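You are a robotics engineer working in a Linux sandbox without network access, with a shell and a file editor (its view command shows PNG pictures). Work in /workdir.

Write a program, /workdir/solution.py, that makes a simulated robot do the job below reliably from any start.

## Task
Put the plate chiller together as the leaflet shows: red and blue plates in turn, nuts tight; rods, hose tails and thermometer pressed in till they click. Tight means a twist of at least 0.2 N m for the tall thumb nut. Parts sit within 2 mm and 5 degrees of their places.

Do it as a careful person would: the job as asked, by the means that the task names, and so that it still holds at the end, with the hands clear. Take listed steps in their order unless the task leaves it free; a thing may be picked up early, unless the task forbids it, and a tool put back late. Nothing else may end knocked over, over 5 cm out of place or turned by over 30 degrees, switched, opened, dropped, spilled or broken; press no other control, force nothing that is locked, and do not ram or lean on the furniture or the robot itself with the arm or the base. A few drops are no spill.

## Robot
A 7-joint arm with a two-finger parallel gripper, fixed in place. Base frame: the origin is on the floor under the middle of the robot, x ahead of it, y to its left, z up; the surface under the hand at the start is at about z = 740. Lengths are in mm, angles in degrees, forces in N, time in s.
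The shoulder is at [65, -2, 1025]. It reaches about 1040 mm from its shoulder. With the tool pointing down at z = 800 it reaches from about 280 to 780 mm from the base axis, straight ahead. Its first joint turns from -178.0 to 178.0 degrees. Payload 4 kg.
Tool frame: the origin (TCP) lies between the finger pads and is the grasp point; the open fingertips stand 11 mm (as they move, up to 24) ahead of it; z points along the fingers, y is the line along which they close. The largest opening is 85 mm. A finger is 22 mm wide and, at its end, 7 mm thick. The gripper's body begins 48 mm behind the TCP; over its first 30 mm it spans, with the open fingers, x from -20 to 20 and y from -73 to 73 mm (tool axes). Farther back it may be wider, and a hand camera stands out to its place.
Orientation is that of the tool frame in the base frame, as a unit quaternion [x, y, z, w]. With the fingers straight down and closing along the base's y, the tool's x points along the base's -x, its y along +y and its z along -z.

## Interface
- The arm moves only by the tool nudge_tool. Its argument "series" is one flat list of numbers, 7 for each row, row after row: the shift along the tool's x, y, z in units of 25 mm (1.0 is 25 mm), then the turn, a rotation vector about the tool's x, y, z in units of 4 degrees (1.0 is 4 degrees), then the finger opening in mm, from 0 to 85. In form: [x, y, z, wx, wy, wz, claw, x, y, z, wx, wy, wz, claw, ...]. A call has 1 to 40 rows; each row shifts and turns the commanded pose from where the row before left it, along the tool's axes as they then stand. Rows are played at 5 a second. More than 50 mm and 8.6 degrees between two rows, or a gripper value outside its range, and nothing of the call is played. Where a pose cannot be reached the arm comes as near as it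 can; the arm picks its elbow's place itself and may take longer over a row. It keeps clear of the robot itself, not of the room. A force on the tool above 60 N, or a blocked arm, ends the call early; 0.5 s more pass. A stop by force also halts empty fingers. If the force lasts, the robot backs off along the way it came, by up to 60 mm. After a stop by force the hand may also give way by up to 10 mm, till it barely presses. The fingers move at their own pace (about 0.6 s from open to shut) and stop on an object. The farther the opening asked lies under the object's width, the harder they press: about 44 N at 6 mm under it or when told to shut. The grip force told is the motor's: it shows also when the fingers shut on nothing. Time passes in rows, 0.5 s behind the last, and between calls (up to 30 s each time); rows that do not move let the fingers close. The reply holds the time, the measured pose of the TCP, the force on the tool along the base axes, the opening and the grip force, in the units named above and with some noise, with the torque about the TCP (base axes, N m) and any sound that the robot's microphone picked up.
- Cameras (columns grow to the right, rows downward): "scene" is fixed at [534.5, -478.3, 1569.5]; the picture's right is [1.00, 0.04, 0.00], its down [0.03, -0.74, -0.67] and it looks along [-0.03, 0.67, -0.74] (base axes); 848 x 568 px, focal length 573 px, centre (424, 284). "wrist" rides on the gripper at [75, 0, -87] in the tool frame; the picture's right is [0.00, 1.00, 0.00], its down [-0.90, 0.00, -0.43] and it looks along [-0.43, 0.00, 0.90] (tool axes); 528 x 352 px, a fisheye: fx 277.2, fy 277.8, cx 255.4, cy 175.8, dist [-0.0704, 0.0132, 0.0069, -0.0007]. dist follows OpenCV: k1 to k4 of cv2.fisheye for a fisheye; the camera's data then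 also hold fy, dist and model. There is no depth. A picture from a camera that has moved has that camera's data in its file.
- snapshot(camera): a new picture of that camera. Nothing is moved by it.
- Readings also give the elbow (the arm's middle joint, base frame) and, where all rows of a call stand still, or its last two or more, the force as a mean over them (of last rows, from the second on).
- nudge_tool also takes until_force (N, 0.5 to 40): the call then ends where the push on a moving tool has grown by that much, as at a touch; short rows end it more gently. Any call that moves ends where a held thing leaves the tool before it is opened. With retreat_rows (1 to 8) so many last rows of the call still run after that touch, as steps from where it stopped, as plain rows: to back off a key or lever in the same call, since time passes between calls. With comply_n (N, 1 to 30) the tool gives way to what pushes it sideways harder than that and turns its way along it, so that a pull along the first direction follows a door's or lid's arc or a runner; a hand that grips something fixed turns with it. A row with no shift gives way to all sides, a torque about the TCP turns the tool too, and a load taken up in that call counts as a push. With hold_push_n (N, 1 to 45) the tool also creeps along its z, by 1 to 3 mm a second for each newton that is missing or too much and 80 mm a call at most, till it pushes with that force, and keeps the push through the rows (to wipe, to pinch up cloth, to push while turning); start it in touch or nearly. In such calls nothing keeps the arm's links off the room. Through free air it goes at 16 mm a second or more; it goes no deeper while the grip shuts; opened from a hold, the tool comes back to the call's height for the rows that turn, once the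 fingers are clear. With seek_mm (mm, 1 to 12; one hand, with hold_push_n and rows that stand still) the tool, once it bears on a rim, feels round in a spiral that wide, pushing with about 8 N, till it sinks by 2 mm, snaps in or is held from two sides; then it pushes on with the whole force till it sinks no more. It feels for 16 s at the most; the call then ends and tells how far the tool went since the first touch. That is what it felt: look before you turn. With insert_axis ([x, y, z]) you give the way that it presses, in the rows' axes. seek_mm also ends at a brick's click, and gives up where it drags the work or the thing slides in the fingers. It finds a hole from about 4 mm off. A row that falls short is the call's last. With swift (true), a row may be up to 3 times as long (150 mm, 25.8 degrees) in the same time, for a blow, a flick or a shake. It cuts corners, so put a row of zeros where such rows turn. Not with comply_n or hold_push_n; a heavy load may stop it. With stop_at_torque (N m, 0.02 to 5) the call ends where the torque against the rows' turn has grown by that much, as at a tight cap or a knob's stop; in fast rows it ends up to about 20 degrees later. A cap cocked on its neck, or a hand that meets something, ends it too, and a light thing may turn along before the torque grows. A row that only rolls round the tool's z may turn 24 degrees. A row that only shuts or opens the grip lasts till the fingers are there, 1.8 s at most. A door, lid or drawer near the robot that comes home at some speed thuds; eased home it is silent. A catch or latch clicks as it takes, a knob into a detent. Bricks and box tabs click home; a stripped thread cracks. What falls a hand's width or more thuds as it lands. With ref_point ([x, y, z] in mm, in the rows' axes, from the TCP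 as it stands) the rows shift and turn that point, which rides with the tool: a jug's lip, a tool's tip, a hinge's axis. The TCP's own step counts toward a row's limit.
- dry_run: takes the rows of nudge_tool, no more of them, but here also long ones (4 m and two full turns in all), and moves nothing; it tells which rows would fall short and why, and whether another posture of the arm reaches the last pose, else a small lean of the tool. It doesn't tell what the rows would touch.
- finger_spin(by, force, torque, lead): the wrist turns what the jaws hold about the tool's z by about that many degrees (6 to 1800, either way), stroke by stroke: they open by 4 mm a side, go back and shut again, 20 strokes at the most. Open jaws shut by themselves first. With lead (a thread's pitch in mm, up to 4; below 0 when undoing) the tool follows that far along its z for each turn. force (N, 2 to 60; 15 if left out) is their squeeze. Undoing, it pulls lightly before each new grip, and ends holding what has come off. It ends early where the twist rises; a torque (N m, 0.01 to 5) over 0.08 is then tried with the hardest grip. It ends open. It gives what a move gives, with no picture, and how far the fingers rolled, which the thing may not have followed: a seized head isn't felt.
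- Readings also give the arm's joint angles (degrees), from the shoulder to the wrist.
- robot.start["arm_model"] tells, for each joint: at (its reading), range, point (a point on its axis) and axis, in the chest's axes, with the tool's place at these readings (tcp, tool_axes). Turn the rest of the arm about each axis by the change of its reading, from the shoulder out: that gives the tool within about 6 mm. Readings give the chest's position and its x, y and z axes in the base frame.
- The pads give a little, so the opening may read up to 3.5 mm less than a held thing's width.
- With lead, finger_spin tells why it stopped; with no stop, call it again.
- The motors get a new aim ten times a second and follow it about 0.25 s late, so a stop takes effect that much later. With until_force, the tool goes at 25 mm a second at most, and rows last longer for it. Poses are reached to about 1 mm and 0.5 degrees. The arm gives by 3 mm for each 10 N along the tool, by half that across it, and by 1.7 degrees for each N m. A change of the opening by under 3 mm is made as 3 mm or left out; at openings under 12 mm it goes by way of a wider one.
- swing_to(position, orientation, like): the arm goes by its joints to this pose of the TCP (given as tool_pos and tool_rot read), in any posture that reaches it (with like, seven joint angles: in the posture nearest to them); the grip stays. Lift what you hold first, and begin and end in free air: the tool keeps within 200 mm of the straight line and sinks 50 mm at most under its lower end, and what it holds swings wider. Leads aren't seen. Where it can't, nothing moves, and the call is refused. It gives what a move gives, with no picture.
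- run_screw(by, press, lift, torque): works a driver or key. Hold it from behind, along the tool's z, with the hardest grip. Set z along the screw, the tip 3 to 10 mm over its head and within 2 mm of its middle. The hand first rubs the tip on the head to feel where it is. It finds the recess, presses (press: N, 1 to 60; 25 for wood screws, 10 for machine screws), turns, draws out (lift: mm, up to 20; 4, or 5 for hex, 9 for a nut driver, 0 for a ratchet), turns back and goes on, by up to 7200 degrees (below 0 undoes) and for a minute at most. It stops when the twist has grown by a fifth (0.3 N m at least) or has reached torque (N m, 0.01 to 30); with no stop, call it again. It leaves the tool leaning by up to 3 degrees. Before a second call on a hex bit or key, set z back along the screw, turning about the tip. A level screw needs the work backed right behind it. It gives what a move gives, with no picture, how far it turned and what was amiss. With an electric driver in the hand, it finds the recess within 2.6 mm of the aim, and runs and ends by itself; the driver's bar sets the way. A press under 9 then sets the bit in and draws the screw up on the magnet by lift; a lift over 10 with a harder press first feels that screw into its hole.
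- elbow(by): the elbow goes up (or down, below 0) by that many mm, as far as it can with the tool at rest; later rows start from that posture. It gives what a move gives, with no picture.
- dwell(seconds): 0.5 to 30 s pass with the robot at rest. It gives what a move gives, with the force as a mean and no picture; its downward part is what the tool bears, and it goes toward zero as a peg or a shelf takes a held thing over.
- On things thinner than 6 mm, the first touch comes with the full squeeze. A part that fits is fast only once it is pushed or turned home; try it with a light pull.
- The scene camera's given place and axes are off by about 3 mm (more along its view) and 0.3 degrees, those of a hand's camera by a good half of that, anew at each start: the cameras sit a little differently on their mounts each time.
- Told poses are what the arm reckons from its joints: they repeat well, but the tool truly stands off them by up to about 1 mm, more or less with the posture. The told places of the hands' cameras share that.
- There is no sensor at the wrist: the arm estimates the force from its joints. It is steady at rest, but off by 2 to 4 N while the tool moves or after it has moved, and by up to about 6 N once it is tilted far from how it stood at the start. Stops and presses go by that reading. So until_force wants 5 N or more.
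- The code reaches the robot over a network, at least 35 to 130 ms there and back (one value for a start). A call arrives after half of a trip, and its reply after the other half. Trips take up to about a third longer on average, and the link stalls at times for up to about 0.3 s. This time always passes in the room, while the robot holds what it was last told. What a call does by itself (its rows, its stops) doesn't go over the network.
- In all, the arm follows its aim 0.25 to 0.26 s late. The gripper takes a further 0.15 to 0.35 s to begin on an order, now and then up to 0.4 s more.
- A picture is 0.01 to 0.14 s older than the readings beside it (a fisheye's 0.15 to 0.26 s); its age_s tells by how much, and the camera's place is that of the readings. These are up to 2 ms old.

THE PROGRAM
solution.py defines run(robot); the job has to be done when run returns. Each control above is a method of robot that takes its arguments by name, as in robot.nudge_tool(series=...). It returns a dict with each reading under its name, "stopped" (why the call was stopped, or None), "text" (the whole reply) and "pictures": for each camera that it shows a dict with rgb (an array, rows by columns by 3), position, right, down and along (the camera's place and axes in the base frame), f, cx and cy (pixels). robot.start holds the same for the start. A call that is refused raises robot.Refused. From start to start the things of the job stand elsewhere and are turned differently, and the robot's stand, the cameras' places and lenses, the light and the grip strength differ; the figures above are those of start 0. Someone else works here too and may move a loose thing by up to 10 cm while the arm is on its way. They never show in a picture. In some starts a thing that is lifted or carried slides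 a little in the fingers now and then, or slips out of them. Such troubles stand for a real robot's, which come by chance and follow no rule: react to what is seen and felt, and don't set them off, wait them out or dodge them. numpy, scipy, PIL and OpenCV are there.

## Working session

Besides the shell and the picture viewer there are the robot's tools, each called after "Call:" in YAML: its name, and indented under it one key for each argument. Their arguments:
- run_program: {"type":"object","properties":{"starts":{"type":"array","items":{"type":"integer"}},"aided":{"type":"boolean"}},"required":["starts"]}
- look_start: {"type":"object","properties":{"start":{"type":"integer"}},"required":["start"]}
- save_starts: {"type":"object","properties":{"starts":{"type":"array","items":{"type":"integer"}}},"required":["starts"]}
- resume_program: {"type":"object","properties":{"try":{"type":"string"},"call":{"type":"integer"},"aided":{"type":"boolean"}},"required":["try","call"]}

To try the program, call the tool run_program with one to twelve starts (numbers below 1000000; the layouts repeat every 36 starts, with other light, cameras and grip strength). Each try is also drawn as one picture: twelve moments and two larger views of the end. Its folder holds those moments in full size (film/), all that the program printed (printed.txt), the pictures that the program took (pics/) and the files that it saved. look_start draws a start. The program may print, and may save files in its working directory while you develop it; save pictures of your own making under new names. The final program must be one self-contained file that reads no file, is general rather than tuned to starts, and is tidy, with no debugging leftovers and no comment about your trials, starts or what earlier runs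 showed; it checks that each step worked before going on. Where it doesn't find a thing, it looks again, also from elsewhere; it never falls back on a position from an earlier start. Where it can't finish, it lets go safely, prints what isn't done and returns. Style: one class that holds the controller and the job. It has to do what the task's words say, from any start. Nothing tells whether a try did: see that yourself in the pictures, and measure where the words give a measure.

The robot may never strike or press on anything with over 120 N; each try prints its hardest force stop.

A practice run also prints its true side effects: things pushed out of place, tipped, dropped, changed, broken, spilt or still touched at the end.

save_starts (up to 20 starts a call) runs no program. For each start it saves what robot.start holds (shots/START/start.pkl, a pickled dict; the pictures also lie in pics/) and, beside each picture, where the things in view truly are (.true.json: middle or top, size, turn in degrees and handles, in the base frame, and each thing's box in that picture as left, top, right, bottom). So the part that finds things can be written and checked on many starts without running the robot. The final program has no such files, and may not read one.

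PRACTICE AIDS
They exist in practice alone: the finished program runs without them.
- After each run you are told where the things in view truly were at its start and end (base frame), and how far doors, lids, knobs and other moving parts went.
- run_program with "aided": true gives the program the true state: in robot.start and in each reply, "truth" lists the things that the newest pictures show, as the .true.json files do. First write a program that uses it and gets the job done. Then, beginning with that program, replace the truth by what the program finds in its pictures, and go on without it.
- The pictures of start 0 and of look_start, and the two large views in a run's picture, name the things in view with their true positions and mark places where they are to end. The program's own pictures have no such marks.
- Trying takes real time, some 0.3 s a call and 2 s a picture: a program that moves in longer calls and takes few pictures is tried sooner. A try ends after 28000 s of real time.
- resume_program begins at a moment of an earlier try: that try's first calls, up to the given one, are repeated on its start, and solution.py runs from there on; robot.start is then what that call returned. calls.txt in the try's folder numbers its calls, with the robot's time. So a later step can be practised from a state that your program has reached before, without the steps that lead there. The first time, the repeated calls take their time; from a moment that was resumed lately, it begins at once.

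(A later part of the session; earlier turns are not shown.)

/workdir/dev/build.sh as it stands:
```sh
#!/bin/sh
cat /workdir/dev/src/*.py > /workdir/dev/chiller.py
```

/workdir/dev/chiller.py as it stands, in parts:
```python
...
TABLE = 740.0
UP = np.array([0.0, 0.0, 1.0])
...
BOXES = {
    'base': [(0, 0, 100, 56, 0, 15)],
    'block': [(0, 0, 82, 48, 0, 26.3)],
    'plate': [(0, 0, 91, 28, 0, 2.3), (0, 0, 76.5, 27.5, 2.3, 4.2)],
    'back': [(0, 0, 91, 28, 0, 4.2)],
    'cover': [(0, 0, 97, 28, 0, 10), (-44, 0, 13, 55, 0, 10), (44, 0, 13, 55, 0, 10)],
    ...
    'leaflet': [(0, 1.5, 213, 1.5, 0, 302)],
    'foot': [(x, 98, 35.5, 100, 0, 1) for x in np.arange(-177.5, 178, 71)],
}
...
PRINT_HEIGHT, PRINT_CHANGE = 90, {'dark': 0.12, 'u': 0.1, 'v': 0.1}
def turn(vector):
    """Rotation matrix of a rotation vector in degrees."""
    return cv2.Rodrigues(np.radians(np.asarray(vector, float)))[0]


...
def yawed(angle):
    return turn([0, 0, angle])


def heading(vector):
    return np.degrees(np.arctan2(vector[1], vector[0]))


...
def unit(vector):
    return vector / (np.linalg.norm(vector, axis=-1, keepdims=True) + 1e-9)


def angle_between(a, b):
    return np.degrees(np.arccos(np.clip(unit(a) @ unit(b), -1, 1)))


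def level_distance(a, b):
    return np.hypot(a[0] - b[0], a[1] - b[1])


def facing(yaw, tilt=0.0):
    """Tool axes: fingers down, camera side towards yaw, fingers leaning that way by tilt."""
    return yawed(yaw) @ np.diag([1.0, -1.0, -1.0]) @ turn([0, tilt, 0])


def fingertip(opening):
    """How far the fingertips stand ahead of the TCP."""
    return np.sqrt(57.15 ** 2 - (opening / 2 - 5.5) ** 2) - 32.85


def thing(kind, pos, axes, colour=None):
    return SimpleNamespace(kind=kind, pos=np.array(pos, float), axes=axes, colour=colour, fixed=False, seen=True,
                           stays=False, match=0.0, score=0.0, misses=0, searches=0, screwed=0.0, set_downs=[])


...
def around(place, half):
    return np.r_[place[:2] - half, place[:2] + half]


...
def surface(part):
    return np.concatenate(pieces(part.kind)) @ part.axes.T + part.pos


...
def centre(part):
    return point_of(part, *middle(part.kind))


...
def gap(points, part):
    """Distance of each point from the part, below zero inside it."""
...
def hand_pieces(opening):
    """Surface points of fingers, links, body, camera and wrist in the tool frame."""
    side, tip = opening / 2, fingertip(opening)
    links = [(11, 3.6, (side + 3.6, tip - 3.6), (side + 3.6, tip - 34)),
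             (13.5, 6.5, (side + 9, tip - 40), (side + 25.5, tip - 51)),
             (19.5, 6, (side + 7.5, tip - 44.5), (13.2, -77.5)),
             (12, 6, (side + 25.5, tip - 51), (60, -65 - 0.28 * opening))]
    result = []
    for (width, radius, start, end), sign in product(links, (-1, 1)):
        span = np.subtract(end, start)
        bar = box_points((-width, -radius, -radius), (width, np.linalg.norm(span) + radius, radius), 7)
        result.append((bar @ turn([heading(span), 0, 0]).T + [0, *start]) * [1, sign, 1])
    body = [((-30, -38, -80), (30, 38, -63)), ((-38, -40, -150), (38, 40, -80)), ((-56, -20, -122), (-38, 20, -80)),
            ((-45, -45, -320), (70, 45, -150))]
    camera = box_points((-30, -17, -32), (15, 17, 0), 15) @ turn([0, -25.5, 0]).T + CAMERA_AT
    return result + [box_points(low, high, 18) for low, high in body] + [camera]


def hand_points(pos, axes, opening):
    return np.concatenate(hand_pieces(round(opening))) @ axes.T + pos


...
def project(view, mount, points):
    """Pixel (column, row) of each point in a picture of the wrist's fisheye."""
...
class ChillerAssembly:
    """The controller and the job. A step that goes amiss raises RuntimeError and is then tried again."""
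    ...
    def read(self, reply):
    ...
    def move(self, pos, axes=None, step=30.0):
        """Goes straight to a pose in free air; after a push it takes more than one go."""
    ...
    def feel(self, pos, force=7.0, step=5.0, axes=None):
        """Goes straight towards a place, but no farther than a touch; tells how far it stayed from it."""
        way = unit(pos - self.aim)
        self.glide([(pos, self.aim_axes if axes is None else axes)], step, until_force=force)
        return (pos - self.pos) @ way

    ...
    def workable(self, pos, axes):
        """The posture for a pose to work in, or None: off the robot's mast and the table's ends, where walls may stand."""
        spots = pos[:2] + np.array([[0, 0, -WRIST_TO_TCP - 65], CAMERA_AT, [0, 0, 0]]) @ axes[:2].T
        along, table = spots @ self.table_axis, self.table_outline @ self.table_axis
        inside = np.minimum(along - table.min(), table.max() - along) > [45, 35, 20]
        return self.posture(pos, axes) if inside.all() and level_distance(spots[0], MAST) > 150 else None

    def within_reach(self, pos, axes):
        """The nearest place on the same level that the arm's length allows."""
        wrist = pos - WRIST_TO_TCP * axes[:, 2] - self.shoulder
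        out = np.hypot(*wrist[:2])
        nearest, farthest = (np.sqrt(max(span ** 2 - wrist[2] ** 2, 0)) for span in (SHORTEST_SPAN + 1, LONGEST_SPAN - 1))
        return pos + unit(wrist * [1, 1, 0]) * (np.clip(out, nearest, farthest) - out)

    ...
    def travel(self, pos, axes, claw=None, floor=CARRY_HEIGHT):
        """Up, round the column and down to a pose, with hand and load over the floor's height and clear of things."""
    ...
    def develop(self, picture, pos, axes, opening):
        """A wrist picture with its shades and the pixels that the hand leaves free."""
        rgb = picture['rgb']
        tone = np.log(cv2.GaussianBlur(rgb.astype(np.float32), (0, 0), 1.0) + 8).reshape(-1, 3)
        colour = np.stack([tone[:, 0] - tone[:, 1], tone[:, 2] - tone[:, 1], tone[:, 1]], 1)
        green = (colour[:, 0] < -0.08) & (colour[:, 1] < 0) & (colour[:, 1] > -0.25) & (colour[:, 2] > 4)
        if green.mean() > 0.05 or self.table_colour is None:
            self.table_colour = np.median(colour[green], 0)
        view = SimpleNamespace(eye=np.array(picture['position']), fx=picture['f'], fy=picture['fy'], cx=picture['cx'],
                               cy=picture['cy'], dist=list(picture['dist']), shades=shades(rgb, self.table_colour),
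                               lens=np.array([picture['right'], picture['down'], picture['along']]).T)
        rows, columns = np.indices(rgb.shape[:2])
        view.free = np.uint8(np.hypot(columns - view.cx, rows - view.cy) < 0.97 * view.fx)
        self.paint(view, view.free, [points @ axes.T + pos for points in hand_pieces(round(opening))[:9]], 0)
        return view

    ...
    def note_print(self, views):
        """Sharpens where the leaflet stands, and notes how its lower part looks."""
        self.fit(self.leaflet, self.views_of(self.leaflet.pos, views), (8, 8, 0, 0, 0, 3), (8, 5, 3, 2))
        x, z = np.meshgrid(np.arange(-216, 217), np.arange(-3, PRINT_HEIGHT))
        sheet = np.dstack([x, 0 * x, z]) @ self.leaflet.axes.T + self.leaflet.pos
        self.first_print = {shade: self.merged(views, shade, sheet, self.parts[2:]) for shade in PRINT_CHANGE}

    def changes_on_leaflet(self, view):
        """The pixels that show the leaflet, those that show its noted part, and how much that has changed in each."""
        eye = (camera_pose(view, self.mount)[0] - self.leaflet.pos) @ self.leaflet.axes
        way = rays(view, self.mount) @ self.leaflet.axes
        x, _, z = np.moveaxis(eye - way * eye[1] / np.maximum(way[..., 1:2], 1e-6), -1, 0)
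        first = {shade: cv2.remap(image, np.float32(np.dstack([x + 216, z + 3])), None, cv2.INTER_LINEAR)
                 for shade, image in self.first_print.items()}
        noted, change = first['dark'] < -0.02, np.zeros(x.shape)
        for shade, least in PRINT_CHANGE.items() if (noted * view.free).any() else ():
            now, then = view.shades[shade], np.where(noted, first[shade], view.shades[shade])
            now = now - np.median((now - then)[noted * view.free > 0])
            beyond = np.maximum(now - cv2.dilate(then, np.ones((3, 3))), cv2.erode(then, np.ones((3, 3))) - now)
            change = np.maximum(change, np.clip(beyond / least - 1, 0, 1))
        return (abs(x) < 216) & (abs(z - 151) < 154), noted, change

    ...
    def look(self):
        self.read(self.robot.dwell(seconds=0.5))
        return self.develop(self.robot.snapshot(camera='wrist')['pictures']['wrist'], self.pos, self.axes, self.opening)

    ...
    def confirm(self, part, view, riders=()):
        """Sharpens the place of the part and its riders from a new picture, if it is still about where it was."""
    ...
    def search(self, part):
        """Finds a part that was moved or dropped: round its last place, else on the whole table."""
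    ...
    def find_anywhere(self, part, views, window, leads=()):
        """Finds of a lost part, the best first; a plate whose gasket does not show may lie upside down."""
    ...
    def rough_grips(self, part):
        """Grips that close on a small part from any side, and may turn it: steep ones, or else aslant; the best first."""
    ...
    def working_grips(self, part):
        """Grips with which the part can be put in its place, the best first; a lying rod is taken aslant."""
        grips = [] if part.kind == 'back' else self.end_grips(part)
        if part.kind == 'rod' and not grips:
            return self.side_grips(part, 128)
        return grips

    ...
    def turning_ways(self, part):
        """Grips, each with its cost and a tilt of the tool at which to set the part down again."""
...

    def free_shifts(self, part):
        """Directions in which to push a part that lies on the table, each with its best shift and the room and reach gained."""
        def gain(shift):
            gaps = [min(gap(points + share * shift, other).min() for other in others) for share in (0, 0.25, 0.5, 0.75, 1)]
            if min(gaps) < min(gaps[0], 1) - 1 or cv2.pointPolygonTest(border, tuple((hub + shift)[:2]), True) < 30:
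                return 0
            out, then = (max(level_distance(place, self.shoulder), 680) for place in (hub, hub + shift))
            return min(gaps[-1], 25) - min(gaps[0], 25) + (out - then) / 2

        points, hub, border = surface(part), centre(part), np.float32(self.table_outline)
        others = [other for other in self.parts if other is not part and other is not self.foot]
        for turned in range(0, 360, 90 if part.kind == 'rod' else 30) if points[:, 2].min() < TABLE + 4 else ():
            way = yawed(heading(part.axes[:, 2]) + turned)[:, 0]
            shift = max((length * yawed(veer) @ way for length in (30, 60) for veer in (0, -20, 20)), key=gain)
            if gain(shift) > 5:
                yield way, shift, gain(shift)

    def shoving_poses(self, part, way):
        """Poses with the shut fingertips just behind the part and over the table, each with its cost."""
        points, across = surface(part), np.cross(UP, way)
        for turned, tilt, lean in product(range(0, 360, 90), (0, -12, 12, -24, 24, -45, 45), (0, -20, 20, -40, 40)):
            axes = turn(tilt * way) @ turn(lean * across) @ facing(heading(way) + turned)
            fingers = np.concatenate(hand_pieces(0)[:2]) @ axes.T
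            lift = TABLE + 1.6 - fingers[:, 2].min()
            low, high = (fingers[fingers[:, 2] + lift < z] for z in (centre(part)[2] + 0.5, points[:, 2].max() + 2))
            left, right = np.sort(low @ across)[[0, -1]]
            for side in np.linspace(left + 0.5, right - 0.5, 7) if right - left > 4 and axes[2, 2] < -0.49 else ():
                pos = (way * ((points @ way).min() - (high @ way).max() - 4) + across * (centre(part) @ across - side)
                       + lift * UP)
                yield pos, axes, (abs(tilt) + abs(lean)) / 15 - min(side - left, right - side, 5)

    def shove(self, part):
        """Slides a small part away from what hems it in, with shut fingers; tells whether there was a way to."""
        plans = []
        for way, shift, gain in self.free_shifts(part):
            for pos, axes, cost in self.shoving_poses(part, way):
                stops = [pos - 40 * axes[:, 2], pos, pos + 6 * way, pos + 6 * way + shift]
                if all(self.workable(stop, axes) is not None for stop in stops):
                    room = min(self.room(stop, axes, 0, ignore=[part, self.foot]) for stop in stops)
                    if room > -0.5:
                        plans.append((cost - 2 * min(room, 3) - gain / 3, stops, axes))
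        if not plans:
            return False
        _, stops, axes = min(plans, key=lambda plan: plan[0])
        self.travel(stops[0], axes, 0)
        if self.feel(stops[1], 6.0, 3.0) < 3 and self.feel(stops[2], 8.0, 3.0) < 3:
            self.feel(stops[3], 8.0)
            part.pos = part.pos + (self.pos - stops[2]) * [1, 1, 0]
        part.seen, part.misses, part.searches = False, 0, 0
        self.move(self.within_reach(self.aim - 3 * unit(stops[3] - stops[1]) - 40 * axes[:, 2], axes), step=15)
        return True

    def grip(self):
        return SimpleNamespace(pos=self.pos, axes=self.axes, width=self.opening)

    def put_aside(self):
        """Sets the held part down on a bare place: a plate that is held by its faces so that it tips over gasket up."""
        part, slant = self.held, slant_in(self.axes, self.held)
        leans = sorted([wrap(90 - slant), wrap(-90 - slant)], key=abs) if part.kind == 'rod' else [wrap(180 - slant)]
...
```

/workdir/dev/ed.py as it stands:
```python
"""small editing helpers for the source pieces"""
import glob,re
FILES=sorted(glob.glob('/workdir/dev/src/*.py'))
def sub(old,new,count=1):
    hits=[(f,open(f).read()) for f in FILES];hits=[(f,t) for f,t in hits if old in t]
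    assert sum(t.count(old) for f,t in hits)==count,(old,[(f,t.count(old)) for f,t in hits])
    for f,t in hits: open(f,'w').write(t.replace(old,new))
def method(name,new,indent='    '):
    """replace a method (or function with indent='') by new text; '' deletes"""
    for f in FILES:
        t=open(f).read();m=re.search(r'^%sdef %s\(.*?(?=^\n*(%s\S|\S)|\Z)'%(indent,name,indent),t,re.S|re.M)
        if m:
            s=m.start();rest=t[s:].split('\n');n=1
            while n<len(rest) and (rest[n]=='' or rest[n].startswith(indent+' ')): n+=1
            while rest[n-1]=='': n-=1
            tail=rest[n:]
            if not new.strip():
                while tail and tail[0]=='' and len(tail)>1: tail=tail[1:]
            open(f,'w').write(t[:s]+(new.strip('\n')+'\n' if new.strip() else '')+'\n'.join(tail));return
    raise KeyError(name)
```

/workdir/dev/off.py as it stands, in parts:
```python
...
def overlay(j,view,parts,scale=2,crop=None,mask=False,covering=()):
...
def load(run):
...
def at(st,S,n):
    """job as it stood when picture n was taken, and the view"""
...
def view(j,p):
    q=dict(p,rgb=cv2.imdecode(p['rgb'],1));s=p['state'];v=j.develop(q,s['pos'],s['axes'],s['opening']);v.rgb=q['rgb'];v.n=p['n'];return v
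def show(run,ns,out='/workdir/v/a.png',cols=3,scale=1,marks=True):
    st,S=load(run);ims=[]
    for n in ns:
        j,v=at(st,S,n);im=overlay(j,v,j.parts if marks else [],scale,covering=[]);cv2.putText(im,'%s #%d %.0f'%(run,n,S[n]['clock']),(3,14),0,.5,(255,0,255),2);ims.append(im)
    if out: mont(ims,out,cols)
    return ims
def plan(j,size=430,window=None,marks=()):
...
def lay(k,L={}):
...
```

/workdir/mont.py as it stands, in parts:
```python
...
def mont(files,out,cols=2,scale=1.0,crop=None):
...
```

```bash
cd /workdir/dev; cat > _t2.py <<'E'
from off import *
import re
ims=[]
for run,t in (('028_start12',790),('028_start12',900),('028_start20',560),('028_start20',700),('028_start16',400),('028_start19',300),('028_start5',504),('028_start1',900)):
    st,S=load(run)
    n=max(s['n'] for s in S if s.get('clock',1e9)<t)
    k=next((i for i in range(n,len(S)) if any(q.kind=='rod' and abs(q.axes[2,2])<.5 for q in S[i]['state']['parts'])),n)
    j,_=at(st,S,k);v=view(j,S[n])
    p=[q for q in j.parts if q.kind=='rod' and abs(q.axes[2,2])<.5][0]
    im=overlay(j,v,[p],2.5,crop=(centre(p),(390,340)));cv2.putText(im,run[4:]+' #%d'%n,(3,14),0,.5,(255,0,255),2);ims.append(im)
mont(ims,'/workdir/v/a.png',4)
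E
python3 _t2.py
```

```text
(no output)
```

View /workdir/v/a.png

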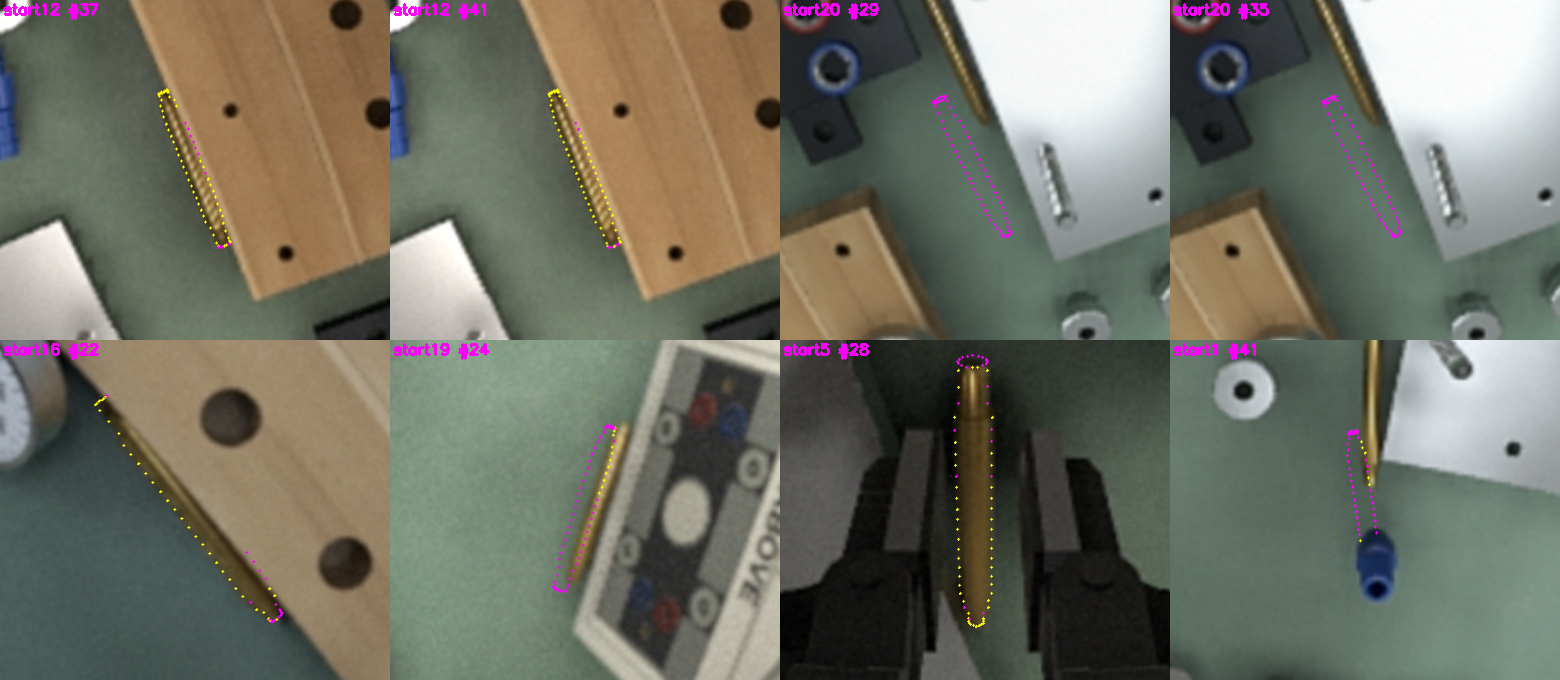

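```bash
cd /workdir/dev; cat > _t2.py <<'E'
from off import *
ims=[]
for run,n in (('028_start5',28),('028_start5',34),('028_start20',29)):
    st,S=load(run);j,v=at(st,S,n);sc=5
    im=cv2.resize(np.uint8(255*(v.rgb[...,::-1]/255.)**.55),None,fx=sc,fy=sc,interpolation=cv2.INTER_CUBIC)
    side,tip=j.opening/2,fingertip(j.opening)
    P=lambda p:tuple(np.int32((project(v,j.mount,(np.array(p,float)@j.axes.T+j.pos)[None])[0]+.5)*sc))
    for up in (0,10,20,30,40):
        for y in (0,7,14):
            cv2.circle(im,P([11,side+y,tip-up]),2,(0,255,255) if y<14 else (255,0,255),-1)
    c=P([11,side+7,tip-20]);ims.append(cv2.getRectSubPix(im,(420,520),(float(c[0]),float(c[1]))));print(j.opening)
mont(ims,'/workdir/v/a.png',3)
E
python3 _t2.py; cd ..; for s in 19 16 24; do echo == $s; grep "search:\|shove:\|!!\|DROP\|find_anywhere\|touch" runs/028_start$s/log.txt | sed 's/guide rod/rod/g; s/stopped in row [0-9]*: //; s/  */ /g; s/cpu.*//' | awk '/DROP/{f=1} f' | cut -c1-130 | head -9; done
```

```text
14.4
14.8
85.2
== 19
 183.1 DROP leaflet rod [ 677.7 -343.7 749.7] y2.1 t90.0 m0.53 height 4.45
 208.8 find_anywhere: rod [ 413.2 -280.4 778.5] y-86.8 t104.6 m0.30 s0.06 views [14, 15] 
 259.8 find_anywhere: views [14, 15, 16, 17, 18, 19, 20, 21, 22] 
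 259.8 !! search a rod is not to be seen [ 279.2 279.6 1043.9] [ -7.7 -6.7 -52. 113.4 -9.3 53.1 11.3]
 296.1 find_anywhere: views [23, 24] 
 339.3 find_anywhere: views [23, 24, 25, 26, 27, 28, 29, 30, 31] 
 339.3 !! search a rod is not to be seen [ 237.9 308.4 1043.1] [ 22.9 -4.8 -33.5 113.7 -4.4 52.4 5.1]
 381.9 find_anywhere: views [32, 33] 
 427.8 find_anywhere: views [32, 33, 34, 35, 36, 37, 38, 39, 40] 
== 16
 172.9 DROP block rod [439.4 129. 769.3] y56.0 t90.0 m0.71 height 23.88
 195.2 find_anywhere: rod [440.8 129.8 744. ] y-33.4 t90.0 m0.97 s0.46 | rod [475.8 105.3 744. ] y143.3 t90.0 m0.71 s0.12 views [1
 195.2 search: #15 rod [440.8 129.8 744.2] y-33.4 t90.0 m0.97
 246.0 shove: True rod [411.3 136.7 744.2] y-33.4 t90.0 m0.97 lean 0 
 264.7 find_anywhere: rod [430.6 138.8 744. ] y-36.5 t90.0 m0.97 s0.48 | rod [472.6 106.5 744. ] y141.6 t90.0 m0.79 s0.19 views [1
 264.7 search: #17 rod [430.6 138.8 744.8] y-36.5 t90.0 m0.97
 264.7 shove: False rod [430.6 138.8 744.8] y-36.5 t90.0 m0.97 lean 0 
 264.7 shove: False rod [430.6 138.8 744.8] y-36.5 t90.0 m0.97 lean 0 
 264.7 !! fetch there is no way to grip the rod [444.2 110.5 947.8] [-21.2 27.7 -53.2 102.3 24.8 62.6 66.2]
== 24
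 168.5 DROP leaflet rod [688.1 275.5 753.9] y39.5 t89.8 m0.72 height 9.06
 191.7 find_anywhere: views [14, 15] 
 230.2 find_anywhere: views [14, 15, 16, 17, 18, 19, 20, 21, 22] 
 230.2 !! search a rod is not to be seen [ 153.4 344. 1043.6] [ 43. -4.5 -28.8 113.5 -3.7 52.7 4.5]
 261.1 find_anywhere: rod [726.7 232.9 744. ] y127.8 t90.0 m0.79 s0.18 | rod [482.2 137.6 759. ] y-28.6 t87.5 m0.38 s0.06 views [2
 297.8 find_anywhere: rod [740.1 219.3 745.5] y35.9 t91.0 m0.65 s0.43 | rod [721. 239.3 744. ] y124.2 t90.0 m0.62 s0.19 views [25,
 297.8 search: #27 rod [691.8 276.7 744.2] y35.9 t89.0 m0.65
 333.4 shove: True rod [640.1 307.5 744.2] y35.9 t89.0 m0.65 lean 23 
 354.8 find_anywhere: rod [723.8 236.5 744. ] y127.7 t90.0 m0.69 s0.07 views [28, 29] 
```

View /workdir/v/a.png

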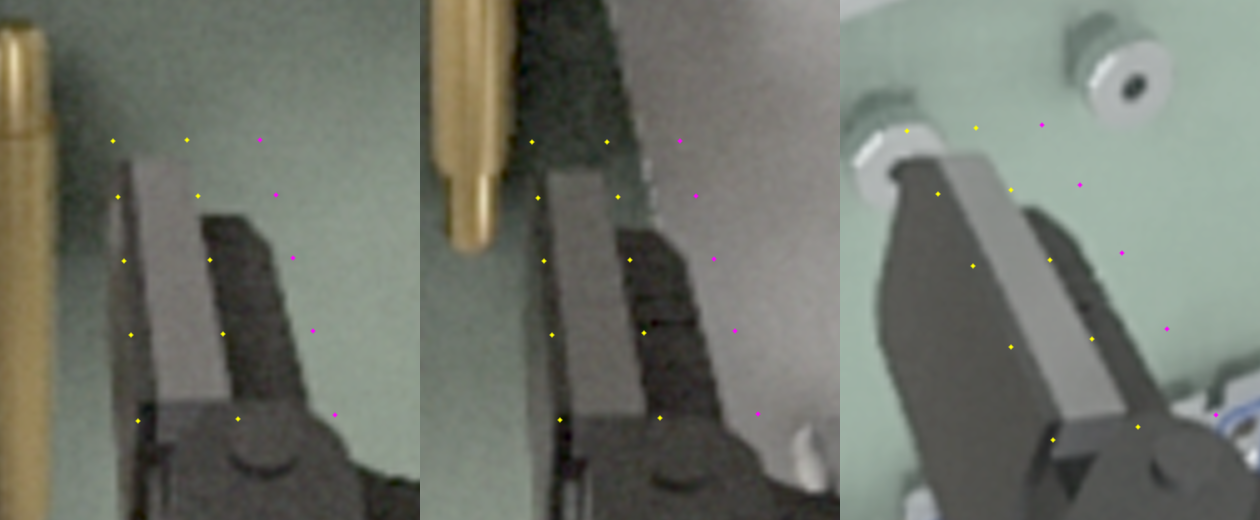

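```bash
cd /workdir/dev; cat > /tmp/e.py <<'E'
import sys; sys.path.insert(0,'/workdir/dev')
from ed import *
sub('''    links = [(11, 3.6, (side + 3.6, tip - 3.6), (side + 3.6, tip - 34)),
''','''    links = [(11, 3.6, (side + 3.6, tip - 3.6), (side + 3.6, tip - 34)),
             (8, 3.2, (side + 10, tip - 13), (side + 10, tip - 34)),
''')
sub('hand_pieces(round(opening))[:9]','hand_pieces(round(opening))[:11]')
sub("""'foot': [(x, 98, 35.5, 100, 0, 1)""","""'foot': [(x, 101, 35.5, 97, 0, 1)""")
sub('np.arange(-3, PRINT_HEIGHT)','np.arange(-8, PRINT_HEIGHT)')
sub('np.dstack([x + 216, z + 3])','np.dstack([x + 216, z + 8])')
sub('(abs(z - 151) < 154)','(z > -7) & (z < 305)')
method('free_shifts','''    def free_shifts(self, part):
        """Shifts along the table that bring a part more room or nearer to the arm, each with its gain."""
        def gain(shift):
            gaps = [min(gap(points + share * shift, other).min() for other in others) for share in np.linspace(0, 1, 9)]
            if min(gaps) < min(gaps[0], 1) - 1.5 or cv2.pointPolygonTest(border, tuple((hub + shift)[:2]), True) < 50:
                return 0
            out, then = (max(level_distance(place, self.shoulder), 680) for place in (hub, hub + shift))
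            return min(gaps[-1], 25) - min(gaps[0], 25) + max(out - then, -20) / 3 - np.linalg.norm(shift) / 30

        points, hub, border = surface(part), centre(part), np.float32(self.table_outline)
        others = [other for other in self.parts if other is not part and other is not self.foot]
        turns = np.add.outer((0, 180), (0, -3, 3, -7, 7, 90)).flat if part.kind == 'rod' else range(0, 360, 30)
        for turned in turns if points[:, 2].min() < TABLE + 4 else ():
            shift = max(np.outer((30, 60, 100, 150, 210, 280), yawed(heading(part.axes[:, 2]) + turned)[:, 0]), key=gain)
            if gain(shift) > 3:
                yield shift, gain(shift)
''')
method('shoving_poses','''    def shoving_poses(self, part, way):
        """Poses with the backs of the shut fingers just behind the part and over the table, each with its cost."""
        points, across = surface(part), np.cross(UP, way)
        rear = points[points @ way < (points @ way).min() + 1.5].mean(0)
        for turned, tilt, lean in product((-90, 90), (0, -5, 5, -12, 12, -25, 25), (0, -20, 20, -40, 40)):
            axes = turn(tilt * way) @ turn(lean * across) @ facing(heading(way) + turned)
            fingers = np.concatenate(hand_pieces(0)[:4]) @ axes.T
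            lift = TABLE + 1.4 - fingers[:, 2].min()
            low, high = (fingers[fingers[:, 2] + lift < z] for z in (centre(part)[2] + 0.5, points[:, 2].max() + 2))
            left, right, behind = (low @ across).min(), (low @ across).max(), rear @ way - (high @ way).max() - 5
            for cover in (cover for cover in (1, 2.5, 6) if 2 * cover < right - left):
                for side in (left + cover, right - cover):
                    yield behind * way + (rear @ across - side) * across + lift * UP, axes, (abs(tilt) + abs(lean)) / 15 - cover
''')
method('shove','''    def shove(self, part):
        """Slides a small part away from what hems it in, with shut fingers; tells whether there was a way to."""
        plans, ignore = [], [part, self.foot]
        for shift, gain in self.free_shifts(part):
            for pos, axes, cost in self.shoving_poses(part, unit(shift)):
                stops, room = [pos - 30 * axes[:, 2], *np.linspace(pos, pos + shift, 2 + int(np.linalg.norm(shift) / 30))], 3
                for stop in stops:
                    if room > 0:
                        room = 0 if self.workable(stop, axes) is None else min(room, self.room(stop, axes, 0, ignore=ignore))
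                if room > 0:
                    tried = any(np.linalg.norm(failed.pos - pos) < 3 for failed in self.failed_grips)
                    plans.append((cost - 1.5 * room - gain / 3 + 6 * tried, pos, axes, shift))
        if not plans:
            return False
        _, pos, axes, shift = min(plans, key=lambda plan: plan[0])
        self.failed_grips.append(SimpleNamespace(pos=pos, axes=axes))
        self.travel(pos - 30 * axes[:, 2], axes, 0)
        before, part.seen = centre(part), False
        if self.confirm(part, self.look()):
            pos = pos + centre(part) - before
            self.move(pos - 26 * axes[:, 2])
            if self.feel(pos, 6.0, 3.0) < 2:
                self.feel(pos + shift + 5 * unit(shift), 9.0)
                part.pos, part.misses, part.searches = part.pos + (self.pos - pos) * [1, 1, 0], 0, 0
            self.move(self.within_reach(self.aim - 3 * unit(shift) - 40 * axes[:, 2], axes), step=15)
        return True
''')
E
python3 /tmp/e.py; sh build.sh; awk 'length>130' chiller.py; cat plans.py | head -40; cat > _t.py <<'E'
from off import *
class Stop(Exception): pass
def trav(j):
    def f(pos,axes,*a,**k): raise Stop(pos,axes)
    j.travel=f
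for run,t in (('028_start12',790),('028_start20',490),('028_start8',200),('028_start16',200),('028_start5',440),('028_start1',730),('028_start2',670),('028_start3',520),('028_start0',290),('028_start24',300)):
    st,S=load(run)
    import re
    L=[l for l in open(f'/workdir/runs/{run}/log.txt') if 'search: #' in l and 'rod' in l and float(l.split()[0])<=t][-1]
    n=int(re.search(r'#(\d+)',L).group(1));j,_=at(st,S,n)
    # refind from the last views
    p=thing('rod',np.array(re.search(r'\[(.*?)\]',L).group(1).split(),float),np.eye(3))
    V=[view(j,S[i]) for i in (n-1,n)]
    R=j.find_anywhere(p,V,around(p.pos,120))
    if not R: print(run,'not found');continue
    p=R[0];j.parts.append(p);trav(j);t0=time.time()
    g=min(gap(surface(p),o).min() for o in j.parts if o is not p and o is not j.foot)
    w=len(j.turning_ways(p))
    F=list(j.free_shifts(p))
    try: r=j.shove(p)
    except Stop as e: r='pos %s lean %.0f room %.1f'%(e.args[0]+30*e.args[1][:,2],angle_between(e.args[1][:,2],-UP),j.room(e.args[0]+30*e.args[1][:,2],e.args[1],0,ignore=[p,j.foot]))
    print(run,centre(p),'gap %.1f ways %d'%(g,w),[(int(np.linalg.norm(s)),int(g)) for s,g in F],r,'%.0fs'%(time.time()-t0))
E
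python3 _t.py
```

```text
"""offline: find lost parts on logged pictures (cached) and plan their grips"""
from cases import *
def found(c):
    run,name,pos,ns=c;st,S=load(run);j,_=at(st,S,ns[0]);V=[view(j,S[n]) for n in ns];k,col=KINDS[name]
    part=thing(k,pos,np.eye(3),col)
    if k=='rod': j.seat=thing(k,point_of(j.base,*ROD_HOLES[sum(p.kind=='rod' and p.fixed for p in j.parts)],3.5),j.base.axes)
    f=j.find_anywhere(part,V,around(pos,230),0.12);j.robot=None
    return f'{run[1:3]}_{run[9:]} #{ns[0]}',j,f
def planned(r):
    tag,j,f=r
    if f is None: return
    f.pos=f.pos+(0 if f.axes[2,2]>.97 else np.clip(j.contact(f)[1],0,3))*UP;j.parts.append(f);t=time.process_time();g=j.working_grips(f);p=None if g or f.kind=='cover' else j.plan_turn(f)
    what='direct lean %.0f'%angle_between(g[0].axes[:,2],-UP) if g else 'turn w%.0f lean %.0f->%.0f'%(p[0].width,angle_between(p[0].axes[:,2],-UP),angle_between(p[2][:,2],-UP)) if p else 'NO PLAN'
    return f'{tag} {name_of(f.kind,f.colour)} z{centre(f)[2]:.0f} t{angle_between(f.axes[:,2],UP):.0f} {what} {time.process_time()-t:.0f}s'
if __name__=='__main__':
    from multiprocessing import Pool
    with Pool(2) as p:
        if not os.path.exists('found.pk'): pickle.dump(p.map(found,list(cases('016_*'))),open('found.pk','wb'))
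        for l in p.imap(planned,pickle.load(open('found.pk','rb'))):
            if l and not ('plate' in l and 'direct lean 0' in l): print(l,flush=True)
028_start12 [458.5 167.2 746.4] gap 0.5 ways 0 [(280, 3), (60, 6), (100, 7)] False 14s
028_start20 [ 445.6 -148.5  744. ] gap 1.7 ways 0 [(210, 4), (210, 12), (150, 5)] False 13s
028_start8 [766.1 186.5 743.4] gap 8.4 ways 0 [(150, 3), (150, 4), (150, 4), (29, 25), (210, 9), (150, 21)] pos [762.3 236.5 768.2] lean 23 room 3.3 5s
028_start16 [472.1 109.2 744. ] gap -0.2 ways 0 [(59, 4), (150, 13), (30, 17)] False 10s
028_start5 [666.3 179.  744. ] gap 4.6 ways 0 [(279, 11), (280, 11), (30, 3), (100, 4), (99, 9), (100, 14)] pos [669.4 128.  765.4] lean 0 room 2.6 13s
028_start1 [436.2 440.7 744. ] gap 0.5 ways 0 [(280, 11), (30, 21), (150, 11)] pos [477.7 411.  765.4] lean 0 room 1.0 13s
028_start2 [541.1  36.6 744. ] gap 8.2 ways 0 [(59, 3), (30, 4)] pos [540.8 -13.3 765.4] lean 0 room 3.2 12s
028_start3 [560.4 377.5 744. ] gap 0.6 ways 0 [(150, 3), (100, 9), (30, 23), (99, 10), (100, 10), (100, 10)] pos [602.3 350.2 765.4] lean 0 room 4.1 13s
028_start0 [432.5 282.1 744. ] gap 5.3 ways 0 [(59, 3), (99, 4), (60, 7), (30, 6)] pos [394.9 315.5 765.4] lean 0 room 3.6 14s
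028_start24 [716.1 248.2 746.1] gap 4.2 ways 0 [(100, 6), (280, 18), (30, 26), (209, 5), (150, 9)] pos [745.7 199.4 767.2] lean 12 room 5.5 9s
```

```bash
cd /workdir/dev; cat > _t.py <<'E'
from off import *
import re,collections
ims=[]
for run,t in (('028_start12',850),('028_start20',490),('028_start16',200)):
    st,S=load(run)
    L=[l for l in open(f'/workdir/runs/{run}/log.txt') if 'search: #' in l and 'rod' in l and float(l.split()[0])<=t][-1]
    n=int(re.search(r'#(\d+)',L).group(1));j,_=at(st,S,n)
    p=thing('rod',np.array(re.search(r'\[(.*?)\]',L).group(1).split(),float),np.eye(3))
    V=[view(j,S[i]) for i in (n-1,n)]
    p=j.find_anywhere(p,V,around(p.pos,120))[0];j.parts.append(p)
    ims.append(plan(j,430,around(centre(p),200)))
    print(run,centre(p),p.axes[:,2]*100)
    for shift,gain in j.free_shifts(p):
        best=(-999,)
        for pos,axes,cost in j.shoving_poses(p,unit(shift)):
            stops=[pos-30*axes[:,2],*np.linspace(pos,pos+shift,2+int(np.linalg.norm(shift)/30))]
            if any(j.workable(s,axes) is None for s in stops): continue
            r=min((gap(hand_points(s,axes,0),o).min(),i,o.kind) for i,s in enumerate(stops) for o in j.parts if o is not p and o is not j.foot and level_distance(o.pos,s)<260)
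            best=max(best,r)
        print('  ',shift,int(gain),best)
mont(ims,'/workdir/v/a.png',3)
E
python3 _t.py
```

```text
028_start12 [458.1 167.3 744. ] [ 69.5 -71.9   0. ]
   [ 77.8 -62.8   0. ] 7 (np.float64(-2.649231602226358), 1, 'block')
   [-36.2  47.9   0. ] 6 (np.float64(-1.7109302697122843), 2, 'tail')
028_start20 [ 445.6 -148.5  744. ] [  5.6 -99.8   0. ]
   [   0.7 -210.     0. ] 4 (np.float64(-2.3333333333333712), 1, 'cover')
   [ -14.  -209.5   -0. ] 12 (np.float64(-2.3333333333333712), 1, 'cover')
   [-16.2 149.1   0. ] 5 (np.float64(-2.3333333333333712), 3, 'cover')
028_start16 [472.1 109.2 744. ] [ 83.5 -55.1   0. ]
   [ 45.7 -38.9   0. ] 4 (np.float64(-3.5706092816615396), 1, 'thermometer')
   [-125.2   82.6    0. ] 13 (np.float64(-4.157578145711739), 1, 'block')
   [-16.5 -25.    0. ] 17 (np.float64(-12.213830487348787), 1, 'block')
```

View /workdir/v/a.png

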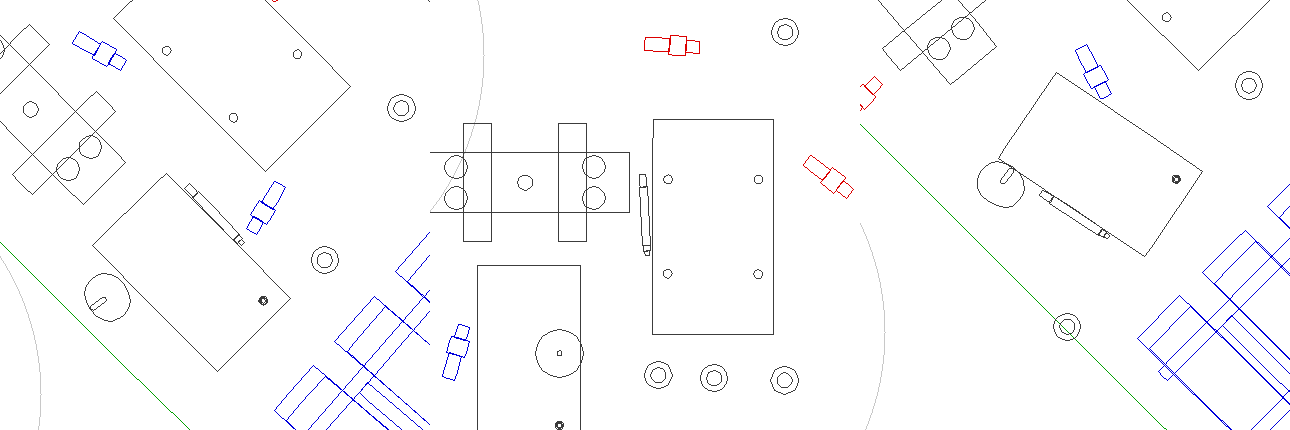

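```bash
cd /workdir/dev; cat > _t.py <<'E'
from off import *
import re
from multiprocessing import Pool
def one(c):
    run,nth=c
    st,S=load(run);L=open(f'/workdir/runs/{run}/log.txt').read().split('\n')
    D=[i for i,l in enumerate(L) if 'DROP' in l]
    if nth>=len(D): return ''
    d=D[nth];l=next(x for x in L[d:] if 'find_anywhere' in x);ns=eval(re.search(r'views (\[.*?\])',l).group(1))
    if not ns: return ''
    kind='rod' if 'rod' in L[d] else 'nut' if 'nut' in L[d] else 'thermometer' if 'thermo' in L[d] else 'tail'
    col='red' if 'red' in L[d] else 'blue' if 'blue' in L[d] else None
    j0,_=at(st,S,10);V0=[view(j0,S[i]) for i in range(10)]
    j,_=at(st,S,ns[0]);keep=j.leaflet.pos,j.leaflet.axes
    j0.note_print(V0);j.first_print=j0.first_print;j.leaflet.pos,j.leaflet.axes=j0.leaflet.pos,j0.leaflet.axes
    p=thing(kind,np.array(re.search(r'\[(.*?)\]',L[d]).group(1).split(),float),np.eye(3),col)
    R=j.find_anywhere(p,[view(j,S[i]) for i in ns],around(p.pos,230))
    old=re.findall(r'\[(.*?)\] y\S+ t(\S+) m(\S+) s(\S+)',l)[:1]
    return f'{run[1:3]}_{run[9:]} {kind} '+' | '.join('%s t%.0f m%.2f s%.2f'%(q.pos.round(),angle_between(q.axes[:,2],UP),q.match,q.score) for q in R[:2])+'   old '+' '.join(' '.join(' '.join(o).split()) for o in old)
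C=[('028_start%d'%s,0) for s in (19,24,8,12,2,3)]+[('027_start%d'%s,k) for s in (4,7,11,14,27,33) for k in (0,1,2)]
with Pool(2) as p:
    for r in p.imap(one,C):
        if r: print(r,flush=True)
E
python3 _t.py
```

```text
28_19 rod [ 681. -266.  744.] t90 m0.84 s0.53   old 413.2 -280.4 778.5 104.6 0.30 0.06
28_24 rod [691. 276. 742.] t86 m0.72 s0.59   old 
28_8 rod [765. 224. 743.] t90 m0.79 s0.65   old 765.2 223.7 743.4 90.7 0.78 0.58
28_12 rod [620. 393. 744.] t90 m0.93 s0.70 | [381. 121. 772.] t57 m0.34 s0.15   old 672.5 338.9 744. 90.0 0.89 0.47
28_2 rod [761.  11. 744.] t90 m0.80 s0.61 | [763. -45. 744.] t90 m0.50 s0.29   old 761.7 11.9 741.7 89.1 0.78 0.64
28_3 rod [500. 553. 744.] t90 m0.85 s0.63 | [487. 567. 744.] t90 m0.54 s0.26   old 499.9 552.9 744. 90.0 0.87 0.65
27_4 thermometer [596. -71. 770.] t180 m0.79 s0.47 | [728. 187. 751.] t63 m0.54 s0.29   old 595.7 -70.8 769.8 180.0 0.79 0.47
27_4 nut [ 630. -159.  754.] t84 m0.43 s0.32 | [676.  86. 780.] t87 m0.32 s0.17   old 629.2 -159.4 754.8 80.8 0.39 0.28
27_4 tail [588. -39. 749.] t90 m0.63 s0.46   old 587.9 -39.2 748.9 90.0 0.63 0.46
27_7 thermometer [519. 529. 770.] t180 m0.68 s0.43 | [765. 404. 773.] t75 m0.37 s0.14   old 518.8 529.3 769.8 180.0 0.68 0.40
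27_7 nut [590. 503. 753.] t88 m0.41 s0.22   old 590.3 502.6 752.3 87.5 0.42 0.21
27_7 tail [464. 666. 749.] t90 m0.70 s0.53   old 463.7 666.2 748.9 90.0 0.70 0.53
27_11 thermometer [641. -31. 742.] t43 m0.67 s0.43   old 643.2 -29.4 741.5 42.6 0.67 0.42
27_11 nut [793. 134. 740.] t0 m0.85 s0.60 | [ 744. -114.  750.] t41 m0.40 s0.11   old 793.1 133.8 740. 0.0 0.85 0.60
27_11 tail [ 719. -362.  749.] t90 m0.66 s0.50   old 719. -361.6 748.9 90.0 0.66 0.50
27_14 thermometer [615. 400. 770.] t180 m0.80 s0.50   old 615.4 399.9 769.8 180.0 0.80 0.50
27_14 nut [705. -17. 749.] t86 m0.52 s0.38 | [698. 187. 797.] t170 m0.27 s0.08   old 705.4 -16.8 750.2 86.3 0.52 0.37
27_14 tail [712. -11. 749.] t90 m0.61 s0.47   old 711.6 -10.5 748.9 90.0 0.61 0.47
27_27 thermometer [610. 310. 770.] t180 m0.72 s0.45   old 610.1 310.3 769.8 180.0 0.72 0.45
27_27 nut [481. 565. 740.] t0 m0.79 s0.57 | [404. 482. 740.] t0 m0.53 s0.22   old 481.3 565.1 740. 0.0 0.79 0.57
27_33 thermometer [ 576. -189.  768.] t102 m0.44 s0.24 | [708.  -5. 760.] t58 m0.29 s0.13   old 576.8 -185.7 763.1 91.1 0.54 0.22
27_33 nut [ 599. -161.  753.] t90 m0.52 s0.34   old 598.9 -161. 752.7 90.0 0.52 0.34
27_33 tail [595. -31. 749.] t90 m0.65 s0.51   old 594.9 -30.5 748.9 90.0 0.66 0.52
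```

```bash
cd /workdir/dev; cat > _t3.py <<'E'
from off import *
from multiprocessing import Pool
ORDER=['rod','plate','cover','nut','tail','thermometer']
def one(k):
    j=lay(k);out=[]
    for kind in ORDER:
        todo=[p for p in j.parts if p.kind==kind]
        while todo:
            todo.sort(key=lambda p:level_distance(p.pos,j.shoulder)*(-1 if kind=='plate' else 1))
            p=next((p for p in todo if j.working_grips(p)),None)
            if p is None and kind not in BOXES:
                for q in todo:
                    w=j.turning_ways(q)
                    if w: p=q;break
                if p is None:
                    p=todo[0];out.append('%s %s r%.0f %s'%(kind,p.pos.round(),level_distance(p.pos,j.shoulder),'rough' if j.rough_grips(p) else 'NONE'))
            elif p is None:
                p=todo[0]
                if level_distance(p.pos,j.shoulder)<722: out.append('%s NONE r%.0f'%(kind,level_distance(p.pos,j.shoulder)))
            todo=[q for q in todo if q is not p];j.parts=[q for q in j.parts if q is not p]
    return k,out
with Pool(2) as p:
    for k,o in p.imap(one,range(36)):
        if o: print(k,o,flush=True)
print('done')
E
timeout 560 python3 _t3.py
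```

```text
5 ['thermometer [358.  32. 742.] r300 rough']
10 ['nut [479. 779. 740.] r885 rough']
30 ['thermometer [502. 296. 742.] r532 rough']
done
```

```bash
cd /workdir/dev; cat src_027/*.py > /tmp/old_chiller.py; cat > _t3.py <<'E'
from off import *
import importlib.util
sp=importlib.util.spec_from_file_location('old','/tmp/old_chiller.py');old=importlib.util.module_from_spec(sp);sp.loader.exec_module(old)
class Stop(Exception): pass
ims=[]
for k in range(36):
    j=lay(k);j.parts=[p for p in j.parts if p.kind not in('rod','plate','cover','nut','tail')]
    p=next(p for p in j.parts if p.kind=='thermometer')
    o=old.ChillerAssembly.__new__(old.ChillerAssembly);o.__dict__.update(j.__dict__)
    G,H=j.working_grips(p),o.working_grips(p)
    d=lambda G:'-' if not G else 'n%d c%.0f op%.0f bite%.0f lean%.0f'%(len(G),G[0].cost,G[0].opening,G[0].bite,angle_between(G[0].axes[:,2],-UP))
    if d(G)[3:]!=d(H)[3:] or not G: print(k,'t%.0f'%angle_between(p.axes[:,2],UP),'gap %.0f'%min(gap(surface(p),q).min() for q in j.parts if q is not p),'new',d(G),'| old',d(H),'| ways',len(j.turning_ways(p)) if not G else '',len(o.turning_ways(p)) if not H else '')
    if k in(5,30):
        ims.append(plan(j,430,around(centre(p),150)))
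        g=j.rough_grips(p)[0];print('   rough',g.pos,g.axes[:,2],g.axes[:,1],g.width,g.cost)
        def f(pos,axes,*a,**k): raise Stop(pos,axes)
        j.travel=f;print('   ',[(s,int(g)) for s,g in j.free_shifts(p)])
        try: print(j.shove(p))
        except Stop as e: print('   shove',e.args[0]+30*e.args[1][:,2],e.args[1][:,2])
mont(ims,'/workdir/v/a.png',3)
E
timeout 560 python3 _t3.py; cat ../runs/026_start149/printed.txt ../runs/026_start148/printed.txt; grep -A12 "install ('thermo" ../runs/022_start126/log.txt | cut -c1-150 | head -5
```

```text
0 t43 gap 30 new n6 c13 op60 bite-18 lean43 | old n2 c17 op54 bite-18 lean43 | ways  
1 t43 gap 5 new - | old - | ways 13 13
4 t43 gap 56 new - | old - | ways 13 13
5 t43 gap 12 new - | old - | ways 0 2
   rough [356.1  46.5 770.6] [ 0.  0. -1.] [ 0.5 -0.9  0. ] 42.40131746747447 15.712126208296981
    []
False
14 t44 gap 15 new n7 c15 op60 bite-22 lean44 | old n7 c15 op51 bite-14 lean44 | ways  
23 t43 gap 47 new - | old - | ways 13 13
24 t43 gap 26 new - | old - | ways 13 13
26 t43 gap 70 new - | old - | ways 13 13
30 t43 gap 6 new - | old - | ways 0 3
   rough [495.9 311.3 770.3] [-0.2 -0.1 -1. ] [ 0.5 -0.9 -0. ] 39.58958604562713 18.514615208577574
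    [(array([-187. ,  208.4,    0. ]), 9), (array([ 57. , -18.6,   0. ]), 17), (array([58.7, 12.4,  0. ]), 17)]
   shove [511.5 277.5 765.4] [ 0.  0. -1.]
Trying again: the fingers met something beside the blue hose tail.
Trying again: the thermometer did not click.
The plate chiller is put together.
Trying again: the red gasket plate slipped out of the fingers.
Trying again: the thermometer does not find its hole.
The plate chiller is put together.
1725.6  install ('thermometer', None)
1725.6    take thermometer [359.  400.7 741.5] y65.3 t42.6 m0.55 lean 27 open 60 cost 4.3
1729.7     travel: [377.5 441.3 819.1] e[-0.3 -0.2 -1.2] j[-0.  4.  8.]
1731.3     feel: short -0.1 at [373.8 433.  800.3] e[ 0.1  0.4 -0.3] ()
1732.4     confirm: #94 True thermometer [358.4 401.2 741.5] y65.5 t42.6 m0.84
```

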